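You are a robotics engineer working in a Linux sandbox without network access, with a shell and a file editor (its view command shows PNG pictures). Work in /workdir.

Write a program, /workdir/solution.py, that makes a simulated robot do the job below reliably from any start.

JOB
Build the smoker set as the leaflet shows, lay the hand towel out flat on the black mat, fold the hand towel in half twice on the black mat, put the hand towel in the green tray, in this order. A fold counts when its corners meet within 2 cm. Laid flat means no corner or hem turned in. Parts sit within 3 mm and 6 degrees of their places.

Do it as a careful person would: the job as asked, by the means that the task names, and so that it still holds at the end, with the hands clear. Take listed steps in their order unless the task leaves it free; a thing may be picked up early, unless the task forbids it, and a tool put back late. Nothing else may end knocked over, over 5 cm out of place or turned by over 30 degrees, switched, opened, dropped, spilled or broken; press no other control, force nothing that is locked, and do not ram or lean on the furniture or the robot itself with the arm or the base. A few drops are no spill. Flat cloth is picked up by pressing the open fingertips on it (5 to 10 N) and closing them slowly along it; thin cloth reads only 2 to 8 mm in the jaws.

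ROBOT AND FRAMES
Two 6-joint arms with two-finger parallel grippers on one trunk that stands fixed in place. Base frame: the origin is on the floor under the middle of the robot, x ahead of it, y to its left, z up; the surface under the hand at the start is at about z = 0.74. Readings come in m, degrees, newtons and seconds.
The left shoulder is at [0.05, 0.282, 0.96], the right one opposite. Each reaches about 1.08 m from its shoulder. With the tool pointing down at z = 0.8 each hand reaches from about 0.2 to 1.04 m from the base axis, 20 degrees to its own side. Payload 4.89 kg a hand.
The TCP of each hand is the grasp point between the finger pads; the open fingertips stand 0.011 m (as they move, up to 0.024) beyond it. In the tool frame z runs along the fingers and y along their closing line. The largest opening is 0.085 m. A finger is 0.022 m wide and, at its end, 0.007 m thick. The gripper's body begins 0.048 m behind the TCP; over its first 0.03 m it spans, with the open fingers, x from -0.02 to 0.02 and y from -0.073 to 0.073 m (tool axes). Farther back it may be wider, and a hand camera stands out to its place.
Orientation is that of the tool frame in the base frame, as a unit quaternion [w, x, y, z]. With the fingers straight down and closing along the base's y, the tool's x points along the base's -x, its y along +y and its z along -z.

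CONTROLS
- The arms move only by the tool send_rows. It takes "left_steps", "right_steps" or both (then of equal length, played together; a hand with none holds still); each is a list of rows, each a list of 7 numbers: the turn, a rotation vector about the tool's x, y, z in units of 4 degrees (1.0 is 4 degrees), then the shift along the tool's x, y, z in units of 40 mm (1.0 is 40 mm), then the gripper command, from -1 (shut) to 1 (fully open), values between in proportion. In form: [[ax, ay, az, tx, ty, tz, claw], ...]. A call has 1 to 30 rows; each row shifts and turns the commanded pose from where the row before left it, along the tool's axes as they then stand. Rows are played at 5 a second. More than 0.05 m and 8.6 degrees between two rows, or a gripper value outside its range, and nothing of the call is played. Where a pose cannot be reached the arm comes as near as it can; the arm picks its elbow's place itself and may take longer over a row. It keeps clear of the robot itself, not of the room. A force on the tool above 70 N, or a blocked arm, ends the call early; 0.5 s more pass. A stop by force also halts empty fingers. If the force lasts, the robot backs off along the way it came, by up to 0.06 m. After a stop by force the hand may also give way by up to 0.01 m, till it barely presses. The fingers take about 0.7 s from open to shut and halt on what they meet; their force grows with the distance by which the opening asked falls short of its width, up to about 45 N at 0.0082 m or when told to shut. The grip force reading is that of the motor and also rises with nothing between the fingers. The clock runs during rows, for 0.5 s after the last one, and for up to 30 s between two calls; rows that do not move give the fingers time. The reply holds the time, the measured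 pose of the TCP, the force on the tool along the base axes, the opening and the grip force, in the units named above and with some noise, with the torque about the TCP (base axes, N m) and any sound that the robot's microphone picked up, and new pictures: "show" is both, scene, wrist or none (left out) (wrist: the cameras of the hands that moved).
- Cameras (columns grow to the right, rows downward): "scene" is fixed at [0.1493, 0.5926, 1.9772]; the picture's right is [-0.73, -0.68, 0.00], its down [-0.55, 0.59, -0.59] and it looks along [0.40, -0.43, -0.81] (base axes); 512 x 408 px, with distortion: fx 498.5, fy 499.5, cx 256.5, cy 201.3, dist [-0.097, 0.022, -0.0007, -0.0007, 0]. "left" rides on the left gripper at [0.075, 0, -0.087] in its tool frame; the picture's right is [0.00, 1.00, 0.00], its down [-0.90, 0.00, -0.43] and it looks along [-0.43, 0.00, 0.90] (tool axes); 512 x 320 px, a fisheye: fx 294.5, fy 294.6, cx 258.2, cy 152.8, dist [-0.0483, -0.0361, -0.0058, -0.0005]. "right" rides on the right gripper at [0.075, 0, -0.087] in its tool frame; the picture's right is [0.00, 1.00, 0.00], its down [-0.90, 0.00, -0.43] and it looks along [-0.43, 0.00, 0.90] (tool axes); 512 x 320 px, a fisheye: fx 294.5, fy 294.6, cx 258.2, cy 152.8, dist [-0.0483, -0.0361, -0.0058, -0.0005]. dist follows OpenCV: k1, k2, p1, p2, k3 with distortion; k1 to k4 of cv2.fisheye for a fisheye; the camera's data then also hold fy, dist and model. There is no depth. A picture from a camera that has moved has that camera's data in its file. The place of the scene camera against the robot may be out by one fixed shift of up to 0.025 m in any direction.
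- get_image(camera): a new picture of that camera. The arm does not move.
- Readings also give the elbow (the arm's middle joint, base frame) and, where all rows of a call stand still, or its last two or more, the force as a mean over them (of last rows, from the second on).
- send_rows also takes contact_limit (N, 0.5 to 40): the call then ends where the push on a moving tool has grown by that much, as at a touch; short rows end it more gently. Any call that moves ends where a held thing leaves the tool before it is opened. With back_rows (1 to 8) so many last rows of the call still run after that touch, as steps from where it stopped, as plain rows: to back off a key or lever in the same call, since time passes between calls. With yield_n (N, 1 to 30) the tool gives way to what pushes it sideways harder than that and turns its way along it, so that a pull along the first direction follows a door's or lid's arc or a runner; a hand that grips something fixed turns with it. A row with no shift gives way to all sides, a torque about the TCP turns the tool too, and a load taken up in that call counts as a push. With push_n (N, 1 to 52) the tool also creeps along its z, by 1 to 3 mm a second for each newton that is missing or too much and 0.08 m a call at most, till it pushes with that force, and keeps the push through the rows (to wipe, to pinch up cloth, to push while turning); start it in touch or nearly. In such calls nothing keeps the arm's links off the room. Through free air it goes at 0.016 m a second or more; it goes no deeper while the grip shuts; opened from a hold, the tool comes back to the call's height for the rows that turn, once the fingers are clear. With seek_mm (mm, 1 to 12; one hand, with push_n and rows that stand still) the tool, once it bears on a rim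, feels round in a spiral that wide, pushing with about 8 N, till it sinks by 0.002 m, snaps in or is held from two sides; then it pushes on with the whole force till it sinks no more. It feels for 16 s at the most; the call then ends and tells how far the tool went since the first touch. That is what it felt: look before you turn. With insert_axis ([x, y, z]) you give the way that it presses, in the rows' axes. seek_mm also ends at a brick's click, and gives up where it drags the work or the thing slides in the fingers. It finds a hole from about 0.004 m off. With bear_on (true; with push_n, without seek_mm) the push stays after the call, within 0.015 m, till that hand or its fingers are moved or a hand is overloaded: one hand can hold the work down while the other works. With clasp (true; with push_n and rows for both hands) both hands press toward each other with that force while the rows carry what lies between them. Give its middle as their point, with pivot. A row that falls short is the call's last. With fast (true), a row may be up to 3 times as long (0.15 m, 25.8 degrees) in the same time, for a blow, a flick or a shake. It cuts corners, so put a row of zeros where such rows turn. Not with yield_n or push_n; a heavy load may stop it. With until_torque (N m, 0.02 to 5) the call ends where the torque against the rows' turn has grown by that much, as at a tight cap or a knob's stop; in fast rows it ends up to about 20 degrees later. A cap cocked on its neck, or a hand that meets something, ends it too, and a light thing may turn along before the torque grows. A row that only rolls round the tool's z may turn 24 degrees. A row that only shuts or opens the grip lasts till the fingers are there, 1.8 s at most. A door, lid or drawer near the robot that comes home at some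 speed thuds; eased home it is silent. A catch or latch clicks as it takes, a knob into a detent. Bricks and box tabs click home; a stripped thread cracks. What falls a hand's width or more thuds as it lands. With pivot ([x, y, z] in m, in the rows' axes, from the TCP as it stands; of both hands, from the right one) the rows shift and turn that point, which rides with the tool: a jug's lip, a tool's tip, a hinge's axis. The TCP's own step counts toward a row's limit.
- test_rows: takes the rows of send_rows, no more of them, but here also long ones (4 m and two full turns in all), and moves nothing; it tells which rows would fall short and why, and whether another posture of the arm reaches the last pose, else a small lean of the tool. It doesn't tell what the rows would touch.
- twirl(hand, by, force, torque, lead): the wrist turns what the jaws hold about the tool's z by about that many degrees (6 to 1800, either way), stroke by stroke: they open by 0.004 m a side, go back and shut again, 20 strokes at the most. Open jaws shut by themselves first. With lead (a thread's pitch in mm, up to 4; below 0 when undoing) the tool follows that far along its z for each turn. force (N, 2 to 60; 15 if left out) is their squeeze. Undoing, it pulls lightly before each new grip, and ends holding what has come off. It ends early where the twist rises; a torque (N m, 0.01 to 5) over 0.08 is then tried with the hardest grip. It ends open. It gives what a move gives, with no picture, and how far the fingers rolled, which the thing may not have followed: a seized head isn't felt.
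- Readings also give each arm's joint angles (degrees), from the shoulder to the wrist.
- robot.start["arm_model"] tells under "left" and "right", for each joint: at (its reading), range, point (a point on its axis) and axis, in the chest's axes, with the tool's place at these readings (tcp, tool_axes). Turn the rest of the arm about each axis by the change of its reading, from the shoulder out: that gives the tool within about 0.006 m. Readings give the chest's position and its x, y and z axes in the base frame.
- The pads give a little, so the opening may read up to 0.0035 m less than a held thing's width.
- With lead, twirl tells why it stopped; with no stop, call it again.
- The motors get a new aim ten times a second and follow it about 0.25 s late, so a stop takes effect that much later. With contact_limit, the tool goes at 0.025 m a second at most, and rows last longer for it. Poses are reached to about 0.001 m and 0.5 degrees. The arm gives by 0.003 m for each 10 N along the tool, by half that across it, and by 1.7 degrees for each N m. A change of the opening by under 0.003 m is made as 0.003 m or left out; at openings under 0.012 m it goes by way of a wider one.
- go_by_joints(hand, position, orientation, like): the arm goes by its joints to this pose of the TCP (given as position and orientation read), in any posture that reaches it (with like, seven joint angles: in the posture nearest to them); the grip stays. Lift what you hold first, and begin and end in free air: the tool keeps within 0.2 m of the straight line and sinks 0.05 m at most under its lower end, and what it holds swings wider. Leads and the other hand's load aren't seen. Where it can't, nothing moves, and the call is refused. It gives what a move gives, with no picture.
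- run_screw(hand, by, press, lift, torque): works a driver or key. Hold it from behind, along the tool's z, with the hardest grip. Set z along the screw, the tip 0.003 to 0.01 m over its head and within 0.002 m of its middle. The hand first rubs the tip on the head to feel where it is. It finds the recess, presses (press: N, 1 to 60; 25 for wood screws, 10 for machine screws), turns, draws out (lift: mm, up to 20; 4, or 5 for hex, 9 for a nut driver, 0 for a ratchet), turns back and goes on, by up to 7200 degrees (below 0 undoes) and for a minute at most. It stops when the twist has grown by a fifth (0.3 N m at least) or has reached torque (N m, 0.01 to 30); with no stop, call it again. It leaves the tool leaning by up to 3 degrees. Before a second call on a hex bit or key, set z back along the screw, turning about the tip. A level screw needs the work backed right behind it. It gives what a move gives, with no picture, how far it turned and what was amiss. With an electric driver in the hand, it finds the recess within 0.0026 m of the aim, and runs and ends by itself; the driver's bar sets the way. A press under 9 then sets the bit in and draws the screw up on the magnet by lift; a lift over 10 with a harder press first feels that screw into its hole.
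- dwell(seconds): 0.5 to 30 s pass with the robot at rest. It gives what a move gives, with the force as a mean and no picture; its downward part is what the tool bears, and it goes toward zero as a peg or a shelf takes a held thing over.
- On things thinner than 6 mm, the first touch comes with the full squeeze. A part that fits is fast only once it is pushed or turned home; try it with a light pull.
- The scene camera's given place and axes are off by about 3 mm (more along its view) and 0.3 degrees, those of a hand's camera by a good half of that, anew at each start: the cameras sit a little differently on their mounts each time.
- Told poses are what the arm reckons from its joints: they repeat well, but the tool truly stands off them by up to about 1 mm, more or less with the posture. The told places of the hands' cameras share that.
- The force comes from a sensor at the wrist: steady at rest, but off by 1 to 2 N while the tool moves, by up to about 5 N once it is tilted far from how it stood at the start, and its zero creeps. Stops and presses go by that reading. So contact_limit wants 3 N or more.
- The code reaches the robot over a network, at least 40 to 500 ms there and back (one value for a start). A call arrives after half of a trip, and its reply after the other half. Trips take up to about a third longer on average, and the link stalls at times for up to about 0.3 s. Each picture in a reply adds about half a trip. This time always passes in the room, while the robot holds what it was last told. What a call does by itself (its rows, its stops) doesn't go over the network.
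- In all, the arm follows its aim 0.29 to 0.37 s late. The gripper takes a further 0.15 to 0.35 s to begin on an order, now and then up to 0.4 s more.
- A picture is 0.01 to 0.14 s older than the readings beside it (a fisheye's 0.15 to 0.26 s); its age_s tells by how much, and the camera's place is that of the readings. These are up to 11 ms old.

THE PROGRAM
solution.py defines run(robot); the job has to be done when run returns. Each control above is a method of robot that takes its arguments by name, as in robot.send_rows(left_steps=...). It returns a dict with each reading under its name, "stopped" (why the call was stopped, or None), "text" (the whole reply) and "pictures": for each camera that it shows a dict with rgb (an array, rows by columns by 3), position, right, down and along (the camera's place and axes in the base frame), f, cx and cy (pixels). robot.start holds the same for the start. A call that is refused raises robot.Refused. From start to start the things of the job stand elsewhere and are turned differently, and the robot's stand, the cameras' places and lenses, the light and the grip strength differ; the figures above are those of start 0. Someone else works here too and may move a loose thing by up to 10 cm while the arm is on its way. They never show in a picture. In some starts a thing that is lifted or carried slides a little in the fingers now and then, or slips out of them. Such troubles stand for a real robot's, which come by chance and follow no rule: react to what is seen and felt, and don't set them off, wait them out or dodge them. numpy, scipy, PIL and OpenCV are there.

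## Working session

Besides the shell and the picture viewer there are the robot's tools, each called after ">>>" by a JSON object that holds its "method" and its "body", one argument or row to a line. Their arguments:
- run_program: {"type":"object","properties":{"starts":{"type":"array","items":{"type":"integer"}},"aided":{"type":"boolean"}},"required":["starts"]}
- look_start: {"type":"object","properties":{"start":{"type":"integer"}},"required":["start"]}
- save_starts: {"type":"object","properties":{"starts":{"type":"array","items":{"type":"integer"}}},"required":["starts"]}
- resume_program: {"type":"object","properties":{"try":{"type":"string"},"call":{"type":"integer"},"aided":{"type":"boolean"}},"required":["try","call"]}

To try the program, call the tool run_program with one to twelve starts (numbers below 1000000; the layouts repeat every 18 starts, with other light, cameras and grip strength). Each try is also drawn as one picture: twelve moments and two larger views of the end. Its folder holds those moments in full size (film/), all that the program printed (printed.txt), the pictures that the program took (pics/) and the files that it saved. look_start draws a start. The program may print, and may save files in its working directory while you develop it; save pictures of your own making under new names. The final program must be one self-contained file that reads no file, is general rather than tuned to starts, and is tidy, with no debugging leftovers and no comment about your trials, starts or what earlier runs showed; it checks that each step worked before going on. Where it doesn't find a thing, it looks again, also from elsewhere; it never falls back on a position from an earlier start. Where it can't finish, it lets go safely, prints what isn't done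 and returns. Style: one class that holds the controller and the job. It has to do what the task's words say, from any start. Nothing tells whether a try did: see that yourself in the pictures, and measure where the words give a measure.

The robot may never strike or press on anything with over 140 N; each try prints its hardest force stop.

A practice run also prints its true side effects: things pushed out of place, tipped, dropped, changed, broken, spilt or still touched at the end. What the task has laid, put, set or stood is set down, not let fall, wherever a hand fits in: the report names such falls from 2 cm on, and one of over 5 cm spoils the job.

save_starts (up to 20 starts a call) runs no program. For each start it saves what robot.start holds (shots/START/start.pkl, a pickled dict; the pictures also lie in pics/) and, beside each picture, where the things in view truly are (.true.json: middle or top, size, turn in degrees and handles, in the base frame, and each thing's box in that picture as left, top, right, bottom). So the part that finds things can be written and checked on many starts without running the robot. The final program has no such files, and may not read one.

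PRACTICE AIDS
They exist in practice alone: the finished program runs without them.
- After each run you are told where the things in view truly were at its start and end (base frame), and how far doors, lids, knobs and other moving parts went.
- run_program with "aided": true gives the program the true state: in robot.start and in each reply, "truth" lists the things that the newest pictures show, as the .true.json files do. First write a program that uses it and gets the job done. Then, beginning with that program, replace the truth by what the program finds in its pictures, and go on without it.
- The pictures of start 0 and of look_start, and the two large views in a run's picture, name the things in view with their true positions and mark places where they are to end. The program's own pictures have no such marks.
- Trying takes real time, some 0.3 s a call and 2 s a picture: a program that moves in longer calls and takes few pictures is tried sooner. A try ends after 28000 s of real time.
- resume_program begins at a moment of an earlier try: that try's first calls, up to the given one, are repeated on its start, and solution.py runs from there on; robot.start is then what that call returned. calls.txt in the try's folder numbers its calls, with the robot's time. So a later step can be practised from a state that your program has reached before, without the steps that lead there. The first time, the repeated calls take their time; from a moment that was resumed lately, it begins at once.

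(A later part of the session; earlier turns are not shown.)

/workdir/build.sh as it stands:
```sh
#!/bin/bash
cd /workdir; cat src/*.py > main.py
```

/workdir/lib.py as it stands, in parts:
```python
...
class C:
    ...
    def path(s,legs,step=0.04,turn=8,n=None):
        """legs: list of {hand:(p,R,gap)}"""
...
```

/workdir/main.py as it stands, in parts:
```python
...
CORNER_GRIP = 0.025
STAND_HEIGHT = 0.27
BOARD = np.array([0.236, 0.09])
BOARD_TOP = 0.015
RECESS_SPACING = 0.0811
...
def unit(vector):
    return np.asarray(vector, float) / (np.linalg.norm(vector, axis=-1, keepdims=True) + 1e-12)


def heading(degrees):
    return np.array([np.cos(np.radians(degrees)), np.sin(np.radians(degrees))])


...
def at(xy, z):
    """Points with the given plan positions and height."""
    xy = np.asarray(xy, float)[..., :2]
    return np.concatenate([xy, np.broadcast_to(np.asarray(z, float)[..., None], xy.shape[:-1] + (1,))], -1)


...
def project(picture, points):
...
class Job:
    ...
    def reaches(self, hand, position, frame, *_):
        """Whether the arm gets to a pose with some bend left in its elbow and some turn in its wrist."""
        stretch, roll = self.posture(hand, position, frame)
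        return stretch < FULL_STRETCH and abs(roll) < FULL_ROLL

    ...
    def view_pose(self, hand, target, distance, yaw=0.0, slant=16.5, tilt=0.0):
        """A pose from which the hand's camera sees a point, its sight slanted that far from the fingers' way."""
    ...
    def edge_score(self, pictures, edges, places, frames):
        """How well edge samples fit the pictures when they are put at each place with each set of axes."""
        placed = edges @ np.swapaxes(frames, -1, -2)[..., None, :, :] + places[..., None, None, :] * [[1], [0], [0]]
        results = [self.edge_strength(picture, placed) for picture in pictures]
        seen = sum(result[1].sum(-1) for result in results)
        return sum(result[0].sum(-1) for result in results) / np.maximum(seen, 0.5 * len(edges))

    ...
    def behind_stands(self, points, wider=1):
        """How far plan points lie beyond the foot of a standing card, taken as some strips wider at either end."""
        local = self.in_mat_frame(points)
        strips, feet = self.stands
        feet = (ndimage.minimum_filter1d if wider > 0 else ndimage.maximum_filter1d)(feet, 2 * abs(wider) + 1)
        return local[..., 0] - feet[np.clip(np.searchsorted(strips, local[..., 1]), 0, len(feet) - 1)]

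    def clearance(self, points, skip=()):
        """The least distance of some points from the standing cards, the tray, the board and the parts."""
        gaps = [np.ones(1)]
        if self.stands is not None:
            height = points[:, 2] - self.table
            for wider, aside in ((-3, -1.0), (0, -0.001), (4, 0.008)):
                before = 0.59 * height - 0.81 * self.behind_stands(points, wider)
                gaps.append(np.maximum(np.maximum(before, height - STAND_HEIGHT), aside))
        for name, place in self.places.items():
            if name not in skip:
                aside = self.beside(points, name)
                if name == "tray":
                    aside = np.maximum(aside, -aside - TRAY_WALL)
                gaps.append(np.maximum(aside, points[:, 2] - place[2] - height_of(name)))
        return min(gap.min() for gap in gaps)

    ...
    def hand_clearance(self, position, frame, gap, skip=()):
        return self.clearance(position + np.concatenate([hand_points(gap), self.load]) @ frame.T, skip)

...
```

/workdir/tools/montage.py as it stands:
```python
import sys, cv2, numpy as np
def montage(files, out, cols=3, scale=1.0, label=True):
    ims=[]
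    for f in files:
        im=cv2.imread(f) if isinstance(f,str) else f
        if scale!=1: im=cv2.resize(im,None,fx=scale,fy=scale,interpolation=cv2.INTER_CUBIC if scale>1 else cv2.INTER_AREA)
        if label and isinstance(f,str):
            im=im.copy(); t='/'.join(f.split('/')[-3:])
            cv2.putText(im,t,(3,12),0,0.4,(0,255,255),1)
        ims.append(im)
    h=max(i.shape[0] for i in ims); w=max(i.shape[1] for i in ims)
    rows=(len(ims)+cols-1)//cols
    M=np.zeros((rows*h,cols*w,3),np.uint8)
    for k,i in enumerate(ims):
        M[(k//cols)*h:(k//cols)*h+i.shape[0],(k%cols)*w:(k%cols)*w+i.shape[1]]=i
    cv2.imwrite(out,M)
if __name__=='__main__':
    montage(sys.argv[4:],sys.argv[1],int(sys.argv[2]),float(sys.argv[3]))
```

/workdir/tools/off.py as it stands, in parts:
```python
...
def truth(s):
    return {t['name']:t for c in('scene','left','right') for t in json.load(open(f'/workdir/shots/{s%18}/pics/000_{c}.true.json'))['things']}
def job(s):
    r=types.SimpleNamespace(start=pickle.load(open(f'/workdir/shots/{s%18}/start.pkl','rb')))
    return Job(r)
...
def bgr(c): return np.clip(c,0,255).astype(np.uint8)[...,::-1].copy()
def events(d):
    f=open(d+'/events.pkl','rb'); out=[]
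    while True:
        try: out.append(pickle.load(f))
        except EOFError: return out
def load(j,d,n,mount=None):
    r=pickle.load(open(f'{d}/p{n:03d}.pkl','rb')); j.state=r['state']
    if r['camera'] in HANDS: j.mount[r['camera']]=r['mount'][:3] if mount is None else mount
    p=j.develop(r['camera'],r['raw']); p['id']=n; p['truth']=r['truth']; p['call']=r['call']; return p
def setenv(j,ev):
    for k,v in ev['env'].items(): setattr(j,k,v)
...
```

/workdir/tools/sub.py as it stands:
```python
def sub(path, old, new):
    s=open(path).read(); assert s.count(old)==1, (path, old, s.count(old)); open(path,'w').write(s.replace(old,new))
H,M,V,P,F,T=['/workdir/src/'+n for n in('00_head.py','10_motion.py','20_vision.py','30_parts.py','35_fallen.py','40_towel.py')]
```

```bash
cd /workdir/tools; cat > t8.py <<'EOF'
import sys
sys.path.insert(0,'/workdir/tools')
from off import *
print({k:v for k,v in truth(8)['leaflet'].items() if k in('centre','size','yaw','foot_top_z')})
for d in sorted(glob.glob('/workdir/runs/01[56]_*')):
    e=[x for x in events(d) if x['tag']=='survey'][0]; v,f=e['env']['stands']; s=int(d.split('start')[1])
    runs=[(round(v[a.start]*1000),round(v[a.stop-1]*1000),round(f[a].min()*1000),round(f[a].max()*1000)) for a, in ndimage.find_objects(ndimage.label(f<5)[0])]
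    print(s,s%18,runs,[round(f[np.searchsorted(v,y)]*1000) for y in(-0.29,-0.27,-0.25,-0.2,0.1,0.15)])
d='/workdir/runs/016_start8'; j=job(0); e=[x for x in events(d) if x['tag']=='fsearch'][0]; setenv(j,e)
for yaw in(-110,0,110):
    for farther,swing in sorted(itertools.product((0, 0.03, 0.06, 0.1, 0.15, 0.2), (0, 30, -30, 60, -60, 90, -90)), key=lambda o:o[0]+abs(o[1])/600):
        pose=j.view_pose('right',at([0.9,-0.23],0.77),0.19+farther,yaw+swing)
        if j.reaches('right',*pose) and j.hand_clearance(*pose)>0.015: print(yaw,farther,swing,pose[0].round(3),j.hand_clearance(*pose)); break
EOF
python3 t8.py
```

```text
{'centre': [0.874, 0.02, 0.873], 'size': [0.42, 0.193, 0.265], 'yaw': -90.0, 'foot_top_z': [0.74, 1.005]}
108 0 [(-1000, -596, 150, 166), (-296, 188, 174, 406)] [390, 178, 178, 178, 178, 370]
109 1 [(-1000, -596, 142, 146), (-284, 184, 174, 370)] [9000, 174, 174, 174, 174, 366]
110 2 [(-1000, -596, 142, 174), (-296, 184, 174, 402)] [398, 174, 174, 174, 174, 370]
112 4 [(-1000, -596, 150, 302), (-280, 184, 178, 378)] [9000, 178, 178, 178, 178, 370]
113 5 [(-1000, -596, 146, 226), (-288, 188, 174, 426)] [426, 174, 174, 174, 174, 362]
115 7 [(-1000, -596, 142, 150), (-284, 184, 174, 374)] [9000, 174, 174, 174, 174, 366]
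116 8 [(-1000, -596, 146, 226), (-292, 180, 178, 402)] [398, 178, 178, 178, 178, 370]
118 10 [(-1000, -604, 142, 150), (-292, 184, 174, 374)] [178, 174, 174, 174, 174, 370]
120 12 [(-1000, -596, 146, 150), (-284, 184, 174, 374)] [9000, 178, 178, 178, 174, 370]
121 13 [(-1000, -600, 142, 146), (-300, 180, 174, 398)] [182, 174, 174, 174, 178, 370]
122 14 [(-1000, -596, 146, 150), (-296, 184, 174, 398)] [394, 178, 178, 178, 178, 374]
124 16 [(-1000, -596, 142, 238), (-284, 184, 174, 398)] [9000, 178, 178, 178, 178, 370]
10 10 [(-1000, -592, 146, 230), (-288, 184, 174, 398)] [398, 178, 178, 178, 174, 370]
11 11 [(-1000, -596, 146, 150), (-296, 184, 174, 402)] [398, 174, 174, 174, 174, 370]
14 14 [(-1000, -596, 146, 238), (-292, 180, 174, 414)] [410, 178, 178, 178, 174, 370]
15 15 [(-1000, -592, 146, 150), (-316, 180, 174, 394)] [174, 174, 174, 174, 178, 374]
16 16 [(-1000, -596, 146, 242), (-292, 184, 178, 430)] [426, 178, 178, 178, 178, 370]
17 17 [(-1000, -592, 146, 318), (-288, 184, 174, 418)] [418, 178, 178, 178, 174, 370]
2 2 [(-1000, -588, 150, 326), (-284, 188, 174, 394)] [9000, 178, 178, 178, 178, 374]
3 3 [(-1000, -596, 154, 238), (-280, 184, 178, 374)] [9000, 182, 182, 182, 178, 370]
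5 5 [(-1000, -596, 146, 158), (-292, 184, 174, 418)] [414, 174, 174, 174, 174, 370]
6 6 [(-1000, -604, 142, 206), (-288, 180, 174, 374)] [178, 174, 174, 174, 174, 370]
8 8 [(-1000, -600, 146, 170), (-300, 180, 174, 394)] [210, 178, 178, 178, 178, 366]
9 9 [(-1000, -596, 146, 234), (-292, 184, 174, 398)] [394, 174, 174, 174, 174, 370]
-110 0.1 0 [ 0.903 -0.223  0.961] 0.02875099138450038
0 0.1 0 [ 0.893 -0.23   0.961] 0.026615881777363806
110 0.06 -30 [ 0.901 -0.226  0.923] 0.02423911995760422
```

```bash
cd /workdir/tools; cat > t8b.py <<'EOF'
import sys
sys.path.insert(0,'/workdir/tools')
from off import *
d='/workdir/runs/016_start8'; j=job(0); e=[x for x in events(d) if x['tag']=='fsearch'][0]; setenv(j,e)
ims=[]
for n in (55,46,45):
    p=load(j,d,n); im=bgr(np.asarray(p['rgb']))[:320]
    if p['camera']=='scene': im=bgr(np.asarray(p['rgb']))[40:360]; off=np.array([0,40])
    else: off=np.zeros(2)
    for ridge,col in((0.874,(0,0,255)),(0.9705,(255,0,0))):
        for a,b in(((0.7775,-0.19,0.74),(ridge,-0.19,1.005)),((ridge,-0.19,1.005),(ridge,0.23,1.005)),((0.7775,0.23,0.74),(ridge,0.23,1.005)),((0.9705,-0.19,0.74),(ridge,-0.19,1.005))):
            for q in project(p,np.linspace(a,b,30))-off: cv2.circle(im,tuple(q.astype(int)),1,col,-1)
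    ims.append(im)
cv2.imwrite('/workdir/view/a.png',np.hstack(ims))
EOF
python3 t8b.py
```

```text
(no output)
```

View /workdir/view/a.png

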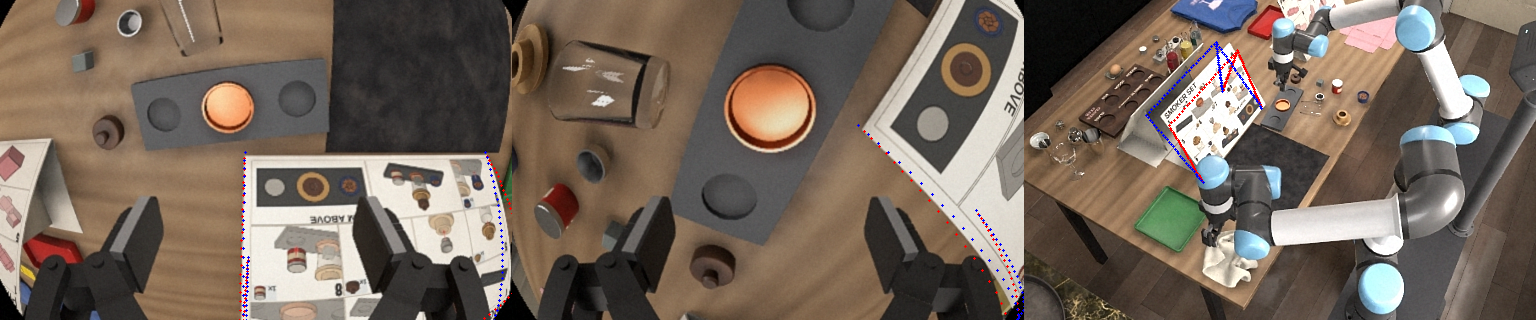

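```bash
cd /workdir/tools; cat > t8c.py <<'EOF'
import sys
sys.path.insert(0,'/workdir/tools')
from off import *
d='/workdir/runs/016_start8'; j=job(0); e=[x for x in events(d) if x['tag']=='fsearch'][0]; setenv(j,e)
pics=[load(j,d,n) for n in list(range(1,12))+[55,56,61,62]]
pics=[p for p in pics if p['camera']!='scene']
out=[]
for ridge in np.arange(0.86,0.98,0.004):
    E=[]
    for a,b in(((0.7775,-0.19,0.74),(ridge,-0.19,1.005)),((0.7775,0.23,0.74),(ridge,0.23,1.005))):
        P=np.linspace(a,b,40)[12:]; E.append(np.stack([P,0*P+unit(np.subtract(b,a)),0*P],1))
    out.append((round(float(j.edge_score(pics,np.concatenate(E),np.zeros(3),np.eye(3))),2),round(ridge,3)))
print(sorted(out)[-6:])
ims=[]
for p in [q for q in pics if q['id'] in(2,3,8,9,10,11)]:
    im=bgr(np.asarray(p['rgb']))
    for ridge,col in((0.874,(0,0,255)),(0.92,(0,255,0)),(0.9705,(255,0,0))):
        for a,b in(((0.7775,-0.19,0.74),(ridge,-0.19,1.005)),((ridge,-0.19,1.005),(ridge,0.23,1.005)),((0.7775,0.23,0.74),(ridge,0.23,1.005))):
            for q in project(p,np.linspace(a,b,30)): cv2.circle(im,tuple(q.astype(int)),1,col,-1)
    ims.append(im)
cv2.imwrite('/workdir/view/a.png',np.vstack([np.hstack(ims[:3]),np.hstack(ims[3:])]))
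EOF
python3 t8c.py
```

```text
[(0.57, np.float64(0.904)), (0.62, np.float64(0.908)), (0.63, np.float64(0.924)), (0.65, np.float64(0.912)), (0.67, np.float64(0.92)), (0.68, np.float64(0.916))]
```

View /workdir/view/a.png

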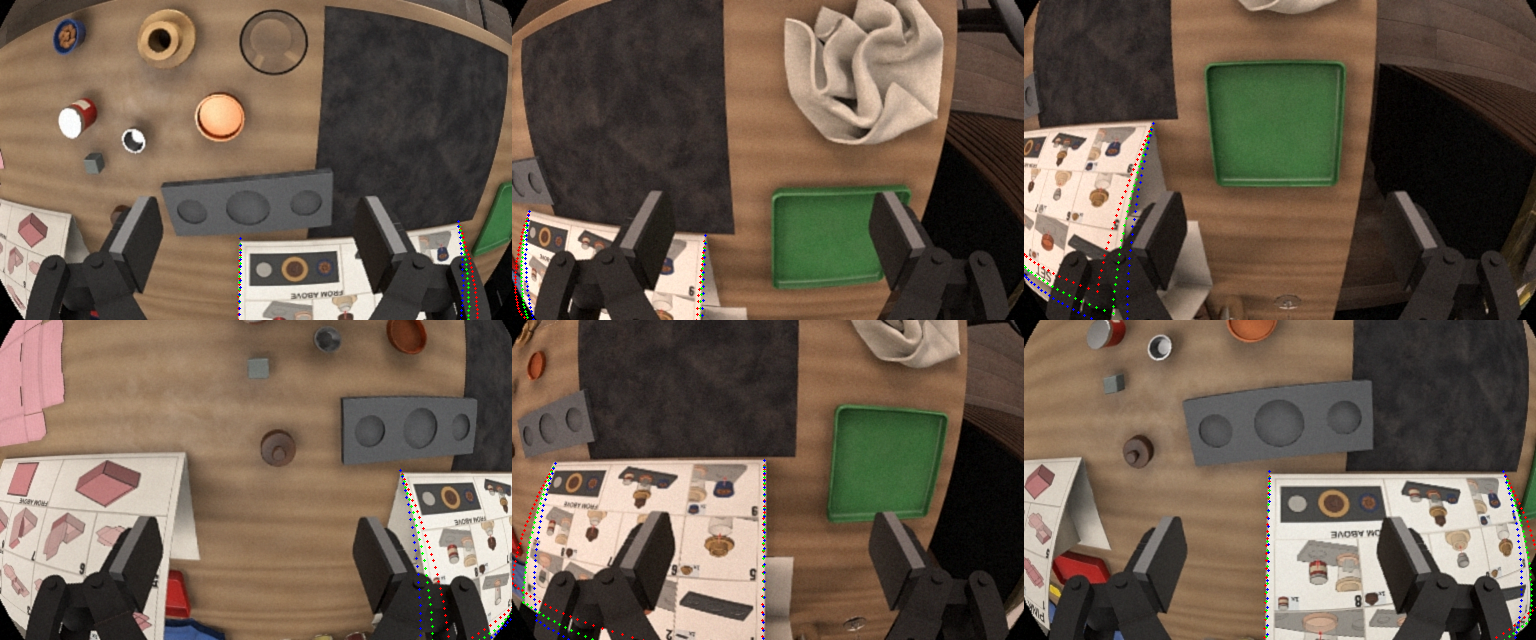

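```bash
cd /workdir; for s in 2 3 5 6 9 10 11 14 15 16 17; do python3 - $s <<'EOF'
import sys,re
out=[]
for l in open('runs/016_start%s/log.txt'%sys.argv[1]):
    m=re.match(r'DROPPED (\w+) \d+ \[(.*?)\] (.*)',l)
    if m:
        t=eval(m.group(3)); out.append('| %s h%d t%s'%(m.group(1),eval(m.group(2))[2]*1000-740,t and t[3]))
    m=re.match(r'PLACED \w+ (\d+)',l)
    if m: out.append(m.group(1)+'s')
    if l.startswith('RIGHTING'): out.append('R')
print(sys.argv[1],*out)
EOF
done; echo; awk '/DROPPED tin/{f=1} f' runs/016_start2/log.txt | grep -v "MEASURE board" | grep -vE "^ #|^PLAN" | cut -c1-170 | sed -n '1,14p'
```

```text
2 | coaster h58 t0 133s | glass h126 t0 121s | stone h54 t0 118s | top h156 t0 118s | basket h174 t7 133s | lid h60 t0 137s | tin h90 t22 109s | dish h55 t0 127s
3 | coaster h57 t0 R 275s | glass h127 t68
5 | coaster h50 t0 138s | glass h118 t0 124s | stone h129 t0 120s | top h157 t0 227s | basket h120 t0 120s | lid h76 t0 133s | tin h100 t0 184s | dish h69 t0 123s
6 | coaster h58 t0 128s | glass h126 t0 117s | stone h55 t0 116s | top h155 t0 117s | basket h174 t68 R 258s | lid h197 t144 R 290s | tin h90 t0 146s | dish h54 t0 123s
9 | coaster h58 t0 141s | glass h126 t0 64s | stone h146 t90
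10 | coaster h58 t0 138s | glass h110 t0 125s | stone h70 t0 119s | top h158 t0 125s | basket h174 t0 167s | lid h184 t136 R 260s | tin h196 t180 162s | dish h69 t0 121s
11 | coaster h58 t20 146s | glass h105 t16 131s | stone h95 t0 125s | top h137 t0 128s | basket h175 t0 143s | lid h93 t0 130s | tin h74 t0 159s | dish h70 t0 137s
14 | coaster h57 t0 135s | glass h143 t0 125s | stone h126 t0 123s | top h156 t0 121s | basket h176 t0 136s | lid h184 t32 R 232s | tin h90 t0 148s | dish h70 t0 135s
15 | coaster h78 t0 144s | glass h126 t0 134s | stone h68 t0 155s | top h64 t0 154s R | basket h176 t0 R 304s | lid h60 t0 135s | tin h90 t0 172s | dish h215 t158 R
16 | coaster h74 t0 240s | glass h119 t0 R 433s | stone h54 t0 135s | top h91 t0 127s | basket h174 t0 127s | lid h60 t0 131s | tin h73 t0 159s | dish h200 t80 R 194s
17 | coaster h50 t0 186s | glass h102 t3 136s | stone h108 t0 135s | top h64 t0 136s | basket h173 t68

DROPPED tin 25 [0.864, -0.406, 0.83] ([0.863, -0.411], 0.744, -83.0, 22)
CAL True [-2.27, -0.4, -4.7] [0.8627, -0.3253, 0.74, 91.725]
MEASURE tin pic [160, 161] True [0.8667, -0.4045, 0.748, -88.275] moved [1.5, 1.9, 0.0] 0.34 TRUE ([0.863, -0.411], 0.744, -83.0, 22)
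SITS tin [1.83, 2.78, 0.0] 0.07
MEASURE tin pic [162] True [0.8652, -0.4063, 0.748, -88.275] moved [-1.5, -1.8, 0.0] 0.31 TRUE ([0.863, -0.411], 0.744, -83.0, 22)
DEPTH tin [0.0, 0.0] 1.3 7.0 [0.2, -0.2, 2.6] [0.01, -0.01, 0.0]
MEASURE tin pic [164, 165] True [0.8663, -0.4071, 0.748, -88.35] moved [1.4, 0.1, 0.0] 0.40 TRUE ([0.865, -0.413], 0.746, -86.0, 17)
SITS tin [0.9, -0.9, 0.0] 0.0
PLACED tin 109 ([0.865, -0.413], 0.746, -86.0, 17)
MEASURE dish pic [166, 167] True [0.7378, -0.4995, 0.74, 0.0] moved [0.1, 1.0, 0.0] 0.68 TRUE ([0.737, -0.5], 0.74, -30.0, 0)
MEASURE dish pic [168] True [0.7382, -0.4996, 0.74, 0.0] moved [0.5, -0.2, 0.0] 0.60 TRUE ([0.737, -0.5], 0.74, -30.0, 0)
DROPPED dish 4 [0.76, -0.447, 0.795] ([0.737, -0.503], 0.74, -31.0, 0)
CAL True [-2.73, -0.43, -4.41] [0.8626, -0.3258, 0.74, 91.45]
MEASURE dish pic [173, 174] False [0.8606, -0.2447, 0.748, -88.55] moved [0.0, 0.0, 0.0] 0.10 TRUE ([0.737, -0.503], 0.74, -31.0, 0)
```

```bash
cd /workdir; f(){ echo == $1; awk "/DROPPED $2/{f=1} f" runs/016_start$1/log.txt | grep -vE "^ #|^PLAN|^MEASURE board|^CAL|^FOUND" | cut -c1-150 | sed -n "1,$3p"; }; f 3 glass 10; f 9 stone 4; f 15 dish 22; f 17 basket 14
```

```text
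== 3
DROPPED glass 16 [0.715, -0.238, 0.867] ([0.73, -0.237], 0.734, 129.0, 68)
MEASURE glass pic [65, 66] False [0.7157, -0.2394, 0.752, -90.0375] moved [0.0, 0.0, 0.0] 0.08 TRUE ([0.73, -0.237], 0.734, 129.0, 68)
FALLEN? glass [[0.12, 0.79, -0.46], [0.12, 0.51, -0.13], [0.11, 0.86, -0.51], [0.04, 0.53, -0.46]]
FALLEN glass [79, 80, 81] 0.12 [0.7968, -0.4166, 0.7571] 80.0 -89.0 ([0.73, -0.237], 0.734, 129.0, 68)
FALLEN glass [82, 83, 84] 0.07 [0.5313, -0.1648, 0.7609] 81.0 100.0 ([0.73, -0.237], 0.734, 129.0, 68)
FALLEN glass [85, 86, 87] 0.10 [0.8631, -0.5025, 0.8246] 172.0 162.0 ([0.73, -0.237], 0.734, 129.0, 68)
FALLEN glass [88, 89, 90] 0.06 [0.5205, -0.4934, 0.7602] 83.0 59.0 ([0.73, -0.237], 0.734, 129.0, 68)
FALLEN glass [91, 92, 93] 0.14 [0.8247, -0.4192, 0.7616] 84.0 -95.0 ([0.73, -0.237], 0.734, 129.0, 68)
FALLEN? glass [[0.14, 0.81, -0.48], [0.12, 0.52, -0.12], [0.08, 0.84, -0.48], [0.04, 0.53, -0.47]]
FALLEN glass [106, 107, 108] 0.08 [0.7803, -0.471, 0.7681] 80.0 1.0 ([0.73, -0.237], 0.734, 129.0, 68)
== 9
DROPPED stone 23 [0.816, -0.289, 0.886] ([0.82, -0.296], 0.764, -44.0, 90)
MEASURE stone pic [55, 56] False [0.815, -0.289, 0.764, -90.175] moved [0.0, 0.0, 0.0] 0.06 TRUE ([0.82, -0.296], 0.764, -44.0, 90)
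Traceback (most recent call last):
  File "/workdir/dev.py", line 65, in build_smoker
== 15
DROPPED dish 27 [0.792, -0.224, 0.955] ([0.731, -0.289], 0.739, 169.0, 158)
MEASURE dish pic [214, 215] False [0.7963, -0.2104, 0.748, -91.525] moved [0.0, 0.0, 0.0] 0.12 TRUE ([0.731, -0.289], 0.739, 169.0, 158)
FALLEN? dish [[0.34, 0.73, -0.29], [0.17, 0.87, -0.54], [0.11, 1.05, -0.3], [0.08, 0.97, -0.3]]
FALLEN dish [228, 229, 230] 0.49 [0.7247, -0.288, 0.776] 158.0 -3.0 ([0.731, -0.289], 0.739, 169.0, 158)
RIGHTING dish 46.86 -3.08 -40.0 -105.0 60.0 [0.68, 0.0, 0.74, 0.0] [0.25, 0.95, -0.2]
FALLEN? dish [[0.36, 0.74, -0.28], [0.17, 0.87, -0.54], [0.09, 1.07, -0.3], [0.09, 0.92, -0.53]]
FALLEN dish [243, 244, 245] 0.39 [0.7379, -0.2835, 0.7406] 7.0 81.0 ([0.738, -0.282], 0.739, 171.0, 151)
MEASURE dish pic [246] False [0.7379, -0.2835, 0.7406, 0.0] moved [0.0, 0.0, 0.0] 0.16 TRUE ([0.738, -0.282], 0.739, 171.0, 151)
MEASURE dish pic [247, 248] True [0.7372, -0.2822, 0.7406, 0.0] moved [-0.7, 1.3, 0.0] 0.39 TRUE ([0.738, -0.282], 0.739, 171.0, 151)
FALLEN? dish [[0.35, 0.74, -0.28], [0.18, 0.87, -0.54], [0.11, 1.07, -0.3], [0.09, 0.97, -0.3]]
FALLEN dish [261, 262, 263] 0.40 [0.7383, -0.2836, 0.7416] 7.0 81.0 ([0.738, -0.282], 0.739, 171.0, 151)
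MEASURE dish pic [264] False [0.7383, -0.2836, 0.7416, 0.0] moved [0.0, 0.0, 0.0] 0.14 TRUE ([0.738, -0.282], 0.739, 171.0, 151)
MEASURE dish pic [265, 266] True [0.7377, -0.2822, 0.7416, 0.0] moved [-0.6, 1.4, 0.0] 0.36 TRUE ([0.738, -0.282], 0.739, 171.0, 151)
FALLEN? dish [[0.35, 0.74, -0.28], [0.17, 0.87, -0.54], [0.13, 1.06, -0.3], [0.07, 0.91, -0.53]]
FALLEN dish [279, 280, 281] 0.41 [0.7377, -0.2846, 0.7422] 9.0 74.0 ([0.738, -0.282], 0.739, 171.0, 151)
MEASURE dish pic [282] False [0.7377, -0.2846, 0.7422, 0.0] moved [0.0, 0.0, 0.0] 0.12 TRUE ([0.738, -0.282], 0.739, 171.0, 151)
MEASURE dish pic [283, 284] True [0.7376, -0.2828, 0.7422, 0.0] moved [-0.1, 1.7, 0.0] 0.35 TRUE ([0.738, -0.282], 0.739, 171.0, 151)
FALLEN? dish [[0.35, 0.74, -0.28], [0.17, 0.87, -0.54], [0.12, 1.06, -0.3], [0.09, 0.92, -0.53]]
FALLEN dish [297, 298, 299] 0.41 [0.7384, -0.2847, 0.7427] 8.0 82.0 ([0.738, -0.282], 0.739, 171.0, 151)
MEASURE dish pic [300] False [0.7384, -0.2847, 0.7427, 0.0] moved [0.0, 0.0, 0.0] 0.08 TRUE ([0.738, -0.282], 0.739, 171.0, 151)
MEASURE dish pic [301, 302] True [0.7377, -0.2825, 0.7427, 0.0] moved [-0.7, 2.3, 0.0] 0.35 TRUE ([0.738, -0.282], 0.739, 171.0, 151)
FALLEN? dish [[0.34, 0.74, -0.28], [0.17, 0.87, -0.54], [0.1, 0.97, -0.3], [0.09, 0.91, -0.53]]
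== 17
DROPPED basket 21 [0.811, -0.271, 0.913] ([0.791, -0.249], 0.73, 117.0, 68)
MEASURE basket pic [117, 118] False [0.8652, -0.2896, 0.85, -90.1125] moved [0.0, 0.0, 0.0] 0.18 TRUE ([0.791, -0.249], 0.73, 117.0, 68)
FALLEN? basket [[0.21, 0.79, -0.24], [0.17, 0.92, -0.54], [0.15, 0.92, -0.54], [0.14, 0.57, -0.43]]
FALLEN basket [131, 132, 133] 0.26 [0.7845, -0.2563, 0.7505] 68.0 43.0 ([0.791, -0.249], 0.73, 117.0, 68)
FALLEN basket [134, 135, 136] 0.14 [0.9217, -0.5593, 0.7612] 92.0 88.0 ([0.791, -0.249], 0.73, 117.0, 68)
FALLEN basket [137, 138, 139] 0.15 [0.9244, -0.5577, 0.7512] 92.0 90.0 ([0.791, -0.249], 0.73, 117.0, 68)
FALLEN basket [140, 141, 142] 0.18 [0.5845, -0.444, 0.7505] 27.0 -161.0 ([0.791, -0.249], 0.73, 117.0, 68)
FALLEN basket [143, 144, 145] 0.14 [0.5835, -0.4652, 0.7424] 31.0 131.0 ([0.791, -0.249], 0.73, 117.0, 68)
FALLEN? basket [[0.21, 0.78, -0.24], [0.15, 0.57, -0.43], [0.15, 0.58, -0.48], [0.15, 0.92, -0.53]]
FALLEN basket [158, 159, 160] 0.28 [0.7844, -0.2562, 0.7503] 67.0 43.0 ([0.791, -0.249], 0.73, 117.0, 68)
FALLEN basket [161, 162, 163] 0.17 [0.5868, -0.445, 0.7517] 29.0 -170.0 ([0.791, -0.249], 0.73, 117.0, 68)
FALLEN basket [164, 165, 166] 0.16 [0.5826, -0.4635, 0.742] 51.0 125.0 ([0.791, -0.249], 0.73, 117.0, 68)
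FALLEN basket [167, 168, 169] 0.12 [0.9295, -0.5598, 0.7619] 94.0 83.0 ([0.791, -0.249], 0.73, 117.0, 68)
FALLEN basket [170, 171, 172] 0.22 [0.5758, -0.5336, 0.761] 82.0 180.0 ([0.791, -0.249], 0.73, 117.0, 68)
```

```bash
cd /workdir; for d in runs/013_* runs/014_* runs/015_* runs/016_*; do python3 - $d <<'EOF'
import sys,re
L=open(sys.argv[1]+'/log.txt').read().split('\n'); b=g=None
for i,l in enumerate(L):
    m=re.match(r'MEASURE (board|glass) .*TRUE (.*)',l)
    if m and m.group(2)!='None':
        if m.group(1)=='board': b=eval(m.group(2))
        else: g=eval(m.group(2))
    if l.startswith('SITS stone'):
        t=eval(L[i-1].split('TRUE')[1]); s=''
        if t and b: s='true d(%d,%d) yaw %d'%(round((t[0][0]-b[0][0])*1000),round((t[0][1]-b[0][1])*1000),(t[2]-b[2]+45)%90-45)
        print(sys.argv[1][5:].replace('_start',':'),l[11:].replace(', 0.0]',']'),s,end=' | ')
EOF
done; echo; awk '/MEASURE stone/{c++} c>=4' runs/016_start14/log.txt | grep -A22 -m1 "MEASURE stone pic \[[0-9]*\] " | cut -c1-200
```

```text
013:54 [-1.65, -0.45] 0.19 true d(0,0) yaw 1 | 013:56 [0.0, -0.15] -2.06 true d(0,0) yaw -3 | 013:58 [0.6, -0.6] 1.88 true d(1,-1) yaw 2 | 013:59 [-2.48, -1.12] -4.12 true d(-1,-1) yaw -4 | 013:61 [-0.23, -0.07] 0.0 true d(-1,0) yaw 0 | 013:62 [-0.45, 0.52] -1.12 true d(0,0) yaw -1 | 013:64 [-0.68, 0.0] 0.0 true d(-1,0) yaw 0 | 013:66 [-0.38, -1.2] 1.69 true d(0,-1) yaw 1 | 013:68 [1.12, -1.57] -1.69 true d(2,-1) yaw -2 | 013:69 [-1.12, 0.07] 0.0 true d(-1,0) yaw 0 | 013:70 [0.52, 0.08] -0.38 true d(1,0) yaw 0 | 013:71 [0.45, 1.05] 1.88 true d(1,1) yaw 2 | 014:75 [0.3, 1.2] 0.19 true d(0,1) yaw 0 | 014:77 [-1.2, 2.02] 0.56 true d(-1,1) yaw 0 | 014:79 [0.38, 0.83] 2.06 true d(0,0) yaw 2 | 014:80 [-0.22, 0.53] 0.94 true d(0,0) yaw 2 | 015:108 [0.0, -0.07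] -0.94  | 015:109 [0.52, 0.45] 0.75  | 015:110 [0.45, 2.03] 3.38  | 015:112 [0.82, 0.98] -0.19  | 015:113 [0.67, -1.35] -0.19  | 015:115 [-0.83, -0.07] -2.06  | 015:116 [0.23, -0.07] 1.88  | 015:118 [-1.35, -0.83] 0.0  | 015:120 [-0.45, -0.82] -0.38  | 015:121 [-1.05, 0.9] 0.19  | 015:122 [0.68, 0.45] 0.94  | 015:124 [0.08, 0.15] -0.38  | 016:10 [1.12, -2.4] 0.94 true d(1,-2) yaw 0 | 016:11 [-0.83, 1.2] 0.19 true d(-1,1) yaw 0 | 016:14 [-2.33, 2.4] -5.44 true d(-2,3) yaw -6 | 016:15 [0.45, 0.0] -0.75 true d(0,0) yaw -1 | 016:16 [0.97, 1.05] -1.69 true d(1,1) yaw -2 | 016:17 [1.28, -0.07] 0.94 true d(1,0) yaw 2 | 016:2 [-0.38, 0.45] -2.06 true d(0,0) yaw -3 | 016:5 [-0.75, -0.68] 0.0 true d(0,-1) yaw 0 | 016:6 [-0.08, -1.27] 0.19 true d(0,-1) yaw 1 | 
MEASURE stone pic [77] True [0.8196, -0.2876, 0.74, 84.125] moved [0.3, 0.2, 0.0] 0.56 TRUE ([0.819, -0.288], 0.74, -96.0, 0)
 #173 t 386.8 3 {'contact_limit': 5} r [0.8195, -0.2878, 0.7823] F[-0.8, 0.4, -0.4] g0.0423   rt2
 #174 t 389.2 8  r [0.8191, -0.2874, 0.7825] F[-0.6, 0.0, 0.5] g0.0241   rt3
 #175 t 393.6 18  r [0.8819, -0.3811, 0.8863] F[-0.7, 0.5, -0.6] g0.0241   rt6
 #176 pic right
MEASURE board pic [78] True [0.8822, -0.3814, 0.74, 89.65] moved [0.5, -0.3, 0.0] 0.59 TRUE ([0.881, -0.382], 0.74, -90.0, 0)
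 #177 t 398.0 17 {'contact_limit': 4} r [0.8811, -0.3815, 0.8266] F[-0.6, -0.3, -0.4] g0.0241   rt5
 #178 t 400.6 7  r [0.8811, -0.3815, 0.8268] F[-0.5, -0.4, 0.4] g0.0284   rt3
 #179 t 402.9 6  r [0.8811, -0.3815, 0.8269] F[-0.8, -0.4, -0.3] g0.0183   rt2
 #180 t 404.9 6  r [0.8807, -0.3814, 0.8716] F[-0.6, 0.2, -0.2] g0.0188   rt2
 #181 t 408.9 16  r [0.8814, -0.4088, 0.9067] F[-0.8, 0.2, -0.7] g0.0853   rt3
 #182 pic right
 #183 t 415.2 27  r [0.8818, -0.3543, 0.9076] F[-0.3, 0.0, -0.3] g0.0853   rt5
 #184 pic right
MEASURE stone pic [79, 80] True [0.8794, -0.3787, 0.764, -95.8625] moved [-2.3, 2.4, 0.0] 0.65 TRUE ([0.879, -0.379], 0.764, -96.0, 0)
SITS stone [-2.33, 2.4, 0.0] -5.44
PLACED stone 123 ([0.879, -0.379], 0.764, -96.0, 0)
PLAN top [(-10, 0.0), (-10, 0.0)]
 #185 t 422.4 30  r [0.7281, -0.4383, 0.8688] F[-0.6, 0.3, -0.5] g0.0853   rt6
 #186 t 424.3 6  r [0.7122, -0.4466, 0.8537] F[-0.9, -0.1, 0.1] g0.0853   rt2
 #187 pic right
 #188 t 430.7 27  r [0.7627, -0.4282, 0.8543] F[-0.9, 0.1, 0.1] g0.0853   rt5
 #189 pic right
```

```bash
cd /workdir/tools; python3 - <<'EOF'
from sub import *
sub(H,'''STAND_HEIGHT = 0.27
''','''STAND_HEIGHT = 0.27
STAND_LEAN = 27
''')
sub(V,'''                before = 0.59 * height - 0.81 * self.behind_stands(points, wider)
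''','''                before = sine * height - cosine * self.behind_stands(points, wider)
''')
sub(V,'''            height = points[:, 2] - self.table
''','''            height, (cosine, sine) = points[:, 2] - self.table, heading(STAND_LEAN)
''')
EOF
cd ..; ./build.sh; cd tools; (NOTOWEL=1 python3 dry.py 0 1 2 3 4 5 6 7 8 > /tmp/d1.txt & NOTOWEL=1 python3 dry.py 9 10 11 12 13 14 15 16 17 > /tmp/d2.txt; wait); cat /tmp/d1.txt /tmp/d2.txt | tr -d '\n' | sed 's/==/\n/g; s/<[^>]*>//g' | cut -c1-260; echo; NOPARTS=1 python3 dry.py 1 14 16 | sed 's/<[^>]*>//g' | cut -c1-500
```

```text
 0 coaster 10 0 glass 0 0 stone -10 0 top -10 0 basket 10 0 lid 10 0 tin -140 0 dish -20 -6 sim 409 cpu 6{}
 1 coaster 10 0 glass -30 0 stone 76 0 top -10 0 basket 10 0 lid 10 0 tin -75 0 dish -30 -6 sim 374 cpu 5{}
 2 coaster -80 0 glass 0 0 stone 11 0 top -10 0 basket 10 0 lid 10 0 tin 89 0 dish -20 -6 sim 362 cpu 5{}
 3 coaster -20 0 glass 0 0 stone 93 0 top 0 0 basket 10 0 lid -30 0 tin -143 0 dish -10 -6 sim 389 cpu 5{}
 4 lid 50 0 ASIDE lid [ 0.1 -0.5]coaster 10 0 glass -20 0 stone 10 0 top 0 0 basket 20 0 lid -10 0 tin -10 0 dish 0 -6 sim 437 cpu 6{('push', 'right', 'clear'): -0.009}
 5 coaster -20 0 glass 0 0 stone -33 0 top 0 0 basket 10 0 lid 10 0 tin -123 0 dish -30 0 sim 427 cpu 6{}
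 6 coaster -20 0 glass -10 0 stone 26 0 top -10 0 basket 10 0 lid 10 0 tin 102 0 dish -20 -6 sim 359 cpu 5{}
 7 coaster 60 0 glass -10 0 stone 5 0 top -20 0 basket 10 0 lid 10 0 tin 140 0 dish -10 -6 sim 371 cpu 5{}
 8 coaster 10 0 glass 20 0 stone 1 0 top 0 0 basket 20 0 lid -50 0 tin 103 0 dish -20 -6 sim 394 cpu 5{(None, 'right', 'clear'): -0.009}
 9 coaster -130 0 glass -10 0 stone -55 0 top 0 0 basket 10 0 lid 0 0 tin -95 0 dish -20 -6 sim 383 cpu 5{}
 10 coaster -20 0 glass -30 0 stone -90 0 top -10 0 basket 10 0 lid -30 0 tin 118 0 dish -20 0 sim 406 cpu 5{}
 11 coaster 40 0 glass 10 0 stone -21 0 top -10 0 basket -20 0 lid 0 0 tin 84 0 dish -30 -6 sim 392 cpu 5{}
 12 coaster -20 0 glass 0 0 stone -33 0 top -10 0 basket 0 0 lid 0 0 tin -115 0 dish -20 0 sim 413 cpu 7{}
 13 coaster -20 0 glass -20 0 stone -3 0 top -20 0 basket 10 0 lid 30 0 tin -4 0 dish -10 -6 sim 361 cpu 5{}
 14 coaster 0 0 glass -20 0 stone 17 0 top -10 0 basket 10 -6 lid -20 0 tin 38 0 dish 0 -6 sim 360 cpu 5{}
 15 coaster -30 0 glass -10 0 stone 102 0 top -10 0 basket 10 0 lid 10 0 tin -169 0 dish -20 -6 sim 406 cpu 5{}
 16 coaster 60 0 glass 30 0 stone 55 0 top 30 0 basket 40 0 lid 50 0 tin -34 0 dish 20 6 sim 406 cpu 7{}
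 17 coaster -40 0 glass 10 0 stone 7 0 top -30 0 basket 10 0 lid -10 0 tin -116 0 dish -10 -6 sim 370 cpu 5{}


== 1 sim 0 cpu 0
lean 35 lean 35 True sim 260 {}

== 14 sim 0 cpu 0
lean 35 lean 35 True sim 262 {}

== 16 sim 0 cpu 0
lean 30 lean 30 True sim 269 {}
```

```bash
cd /workdir && wc -l src/* && cat build.sh
```

```text
   269 src/00_head.py
   155 src/10_motion.py
   317 src/20_vision.py
   452 src/30_parts.py
   144 src/35_fallen.py
   577 src/40_towel.py
     3 src/90_tail.py
  1917 total
#!/bin/bash
cd /workdir; cat src/*.py > main.py
```

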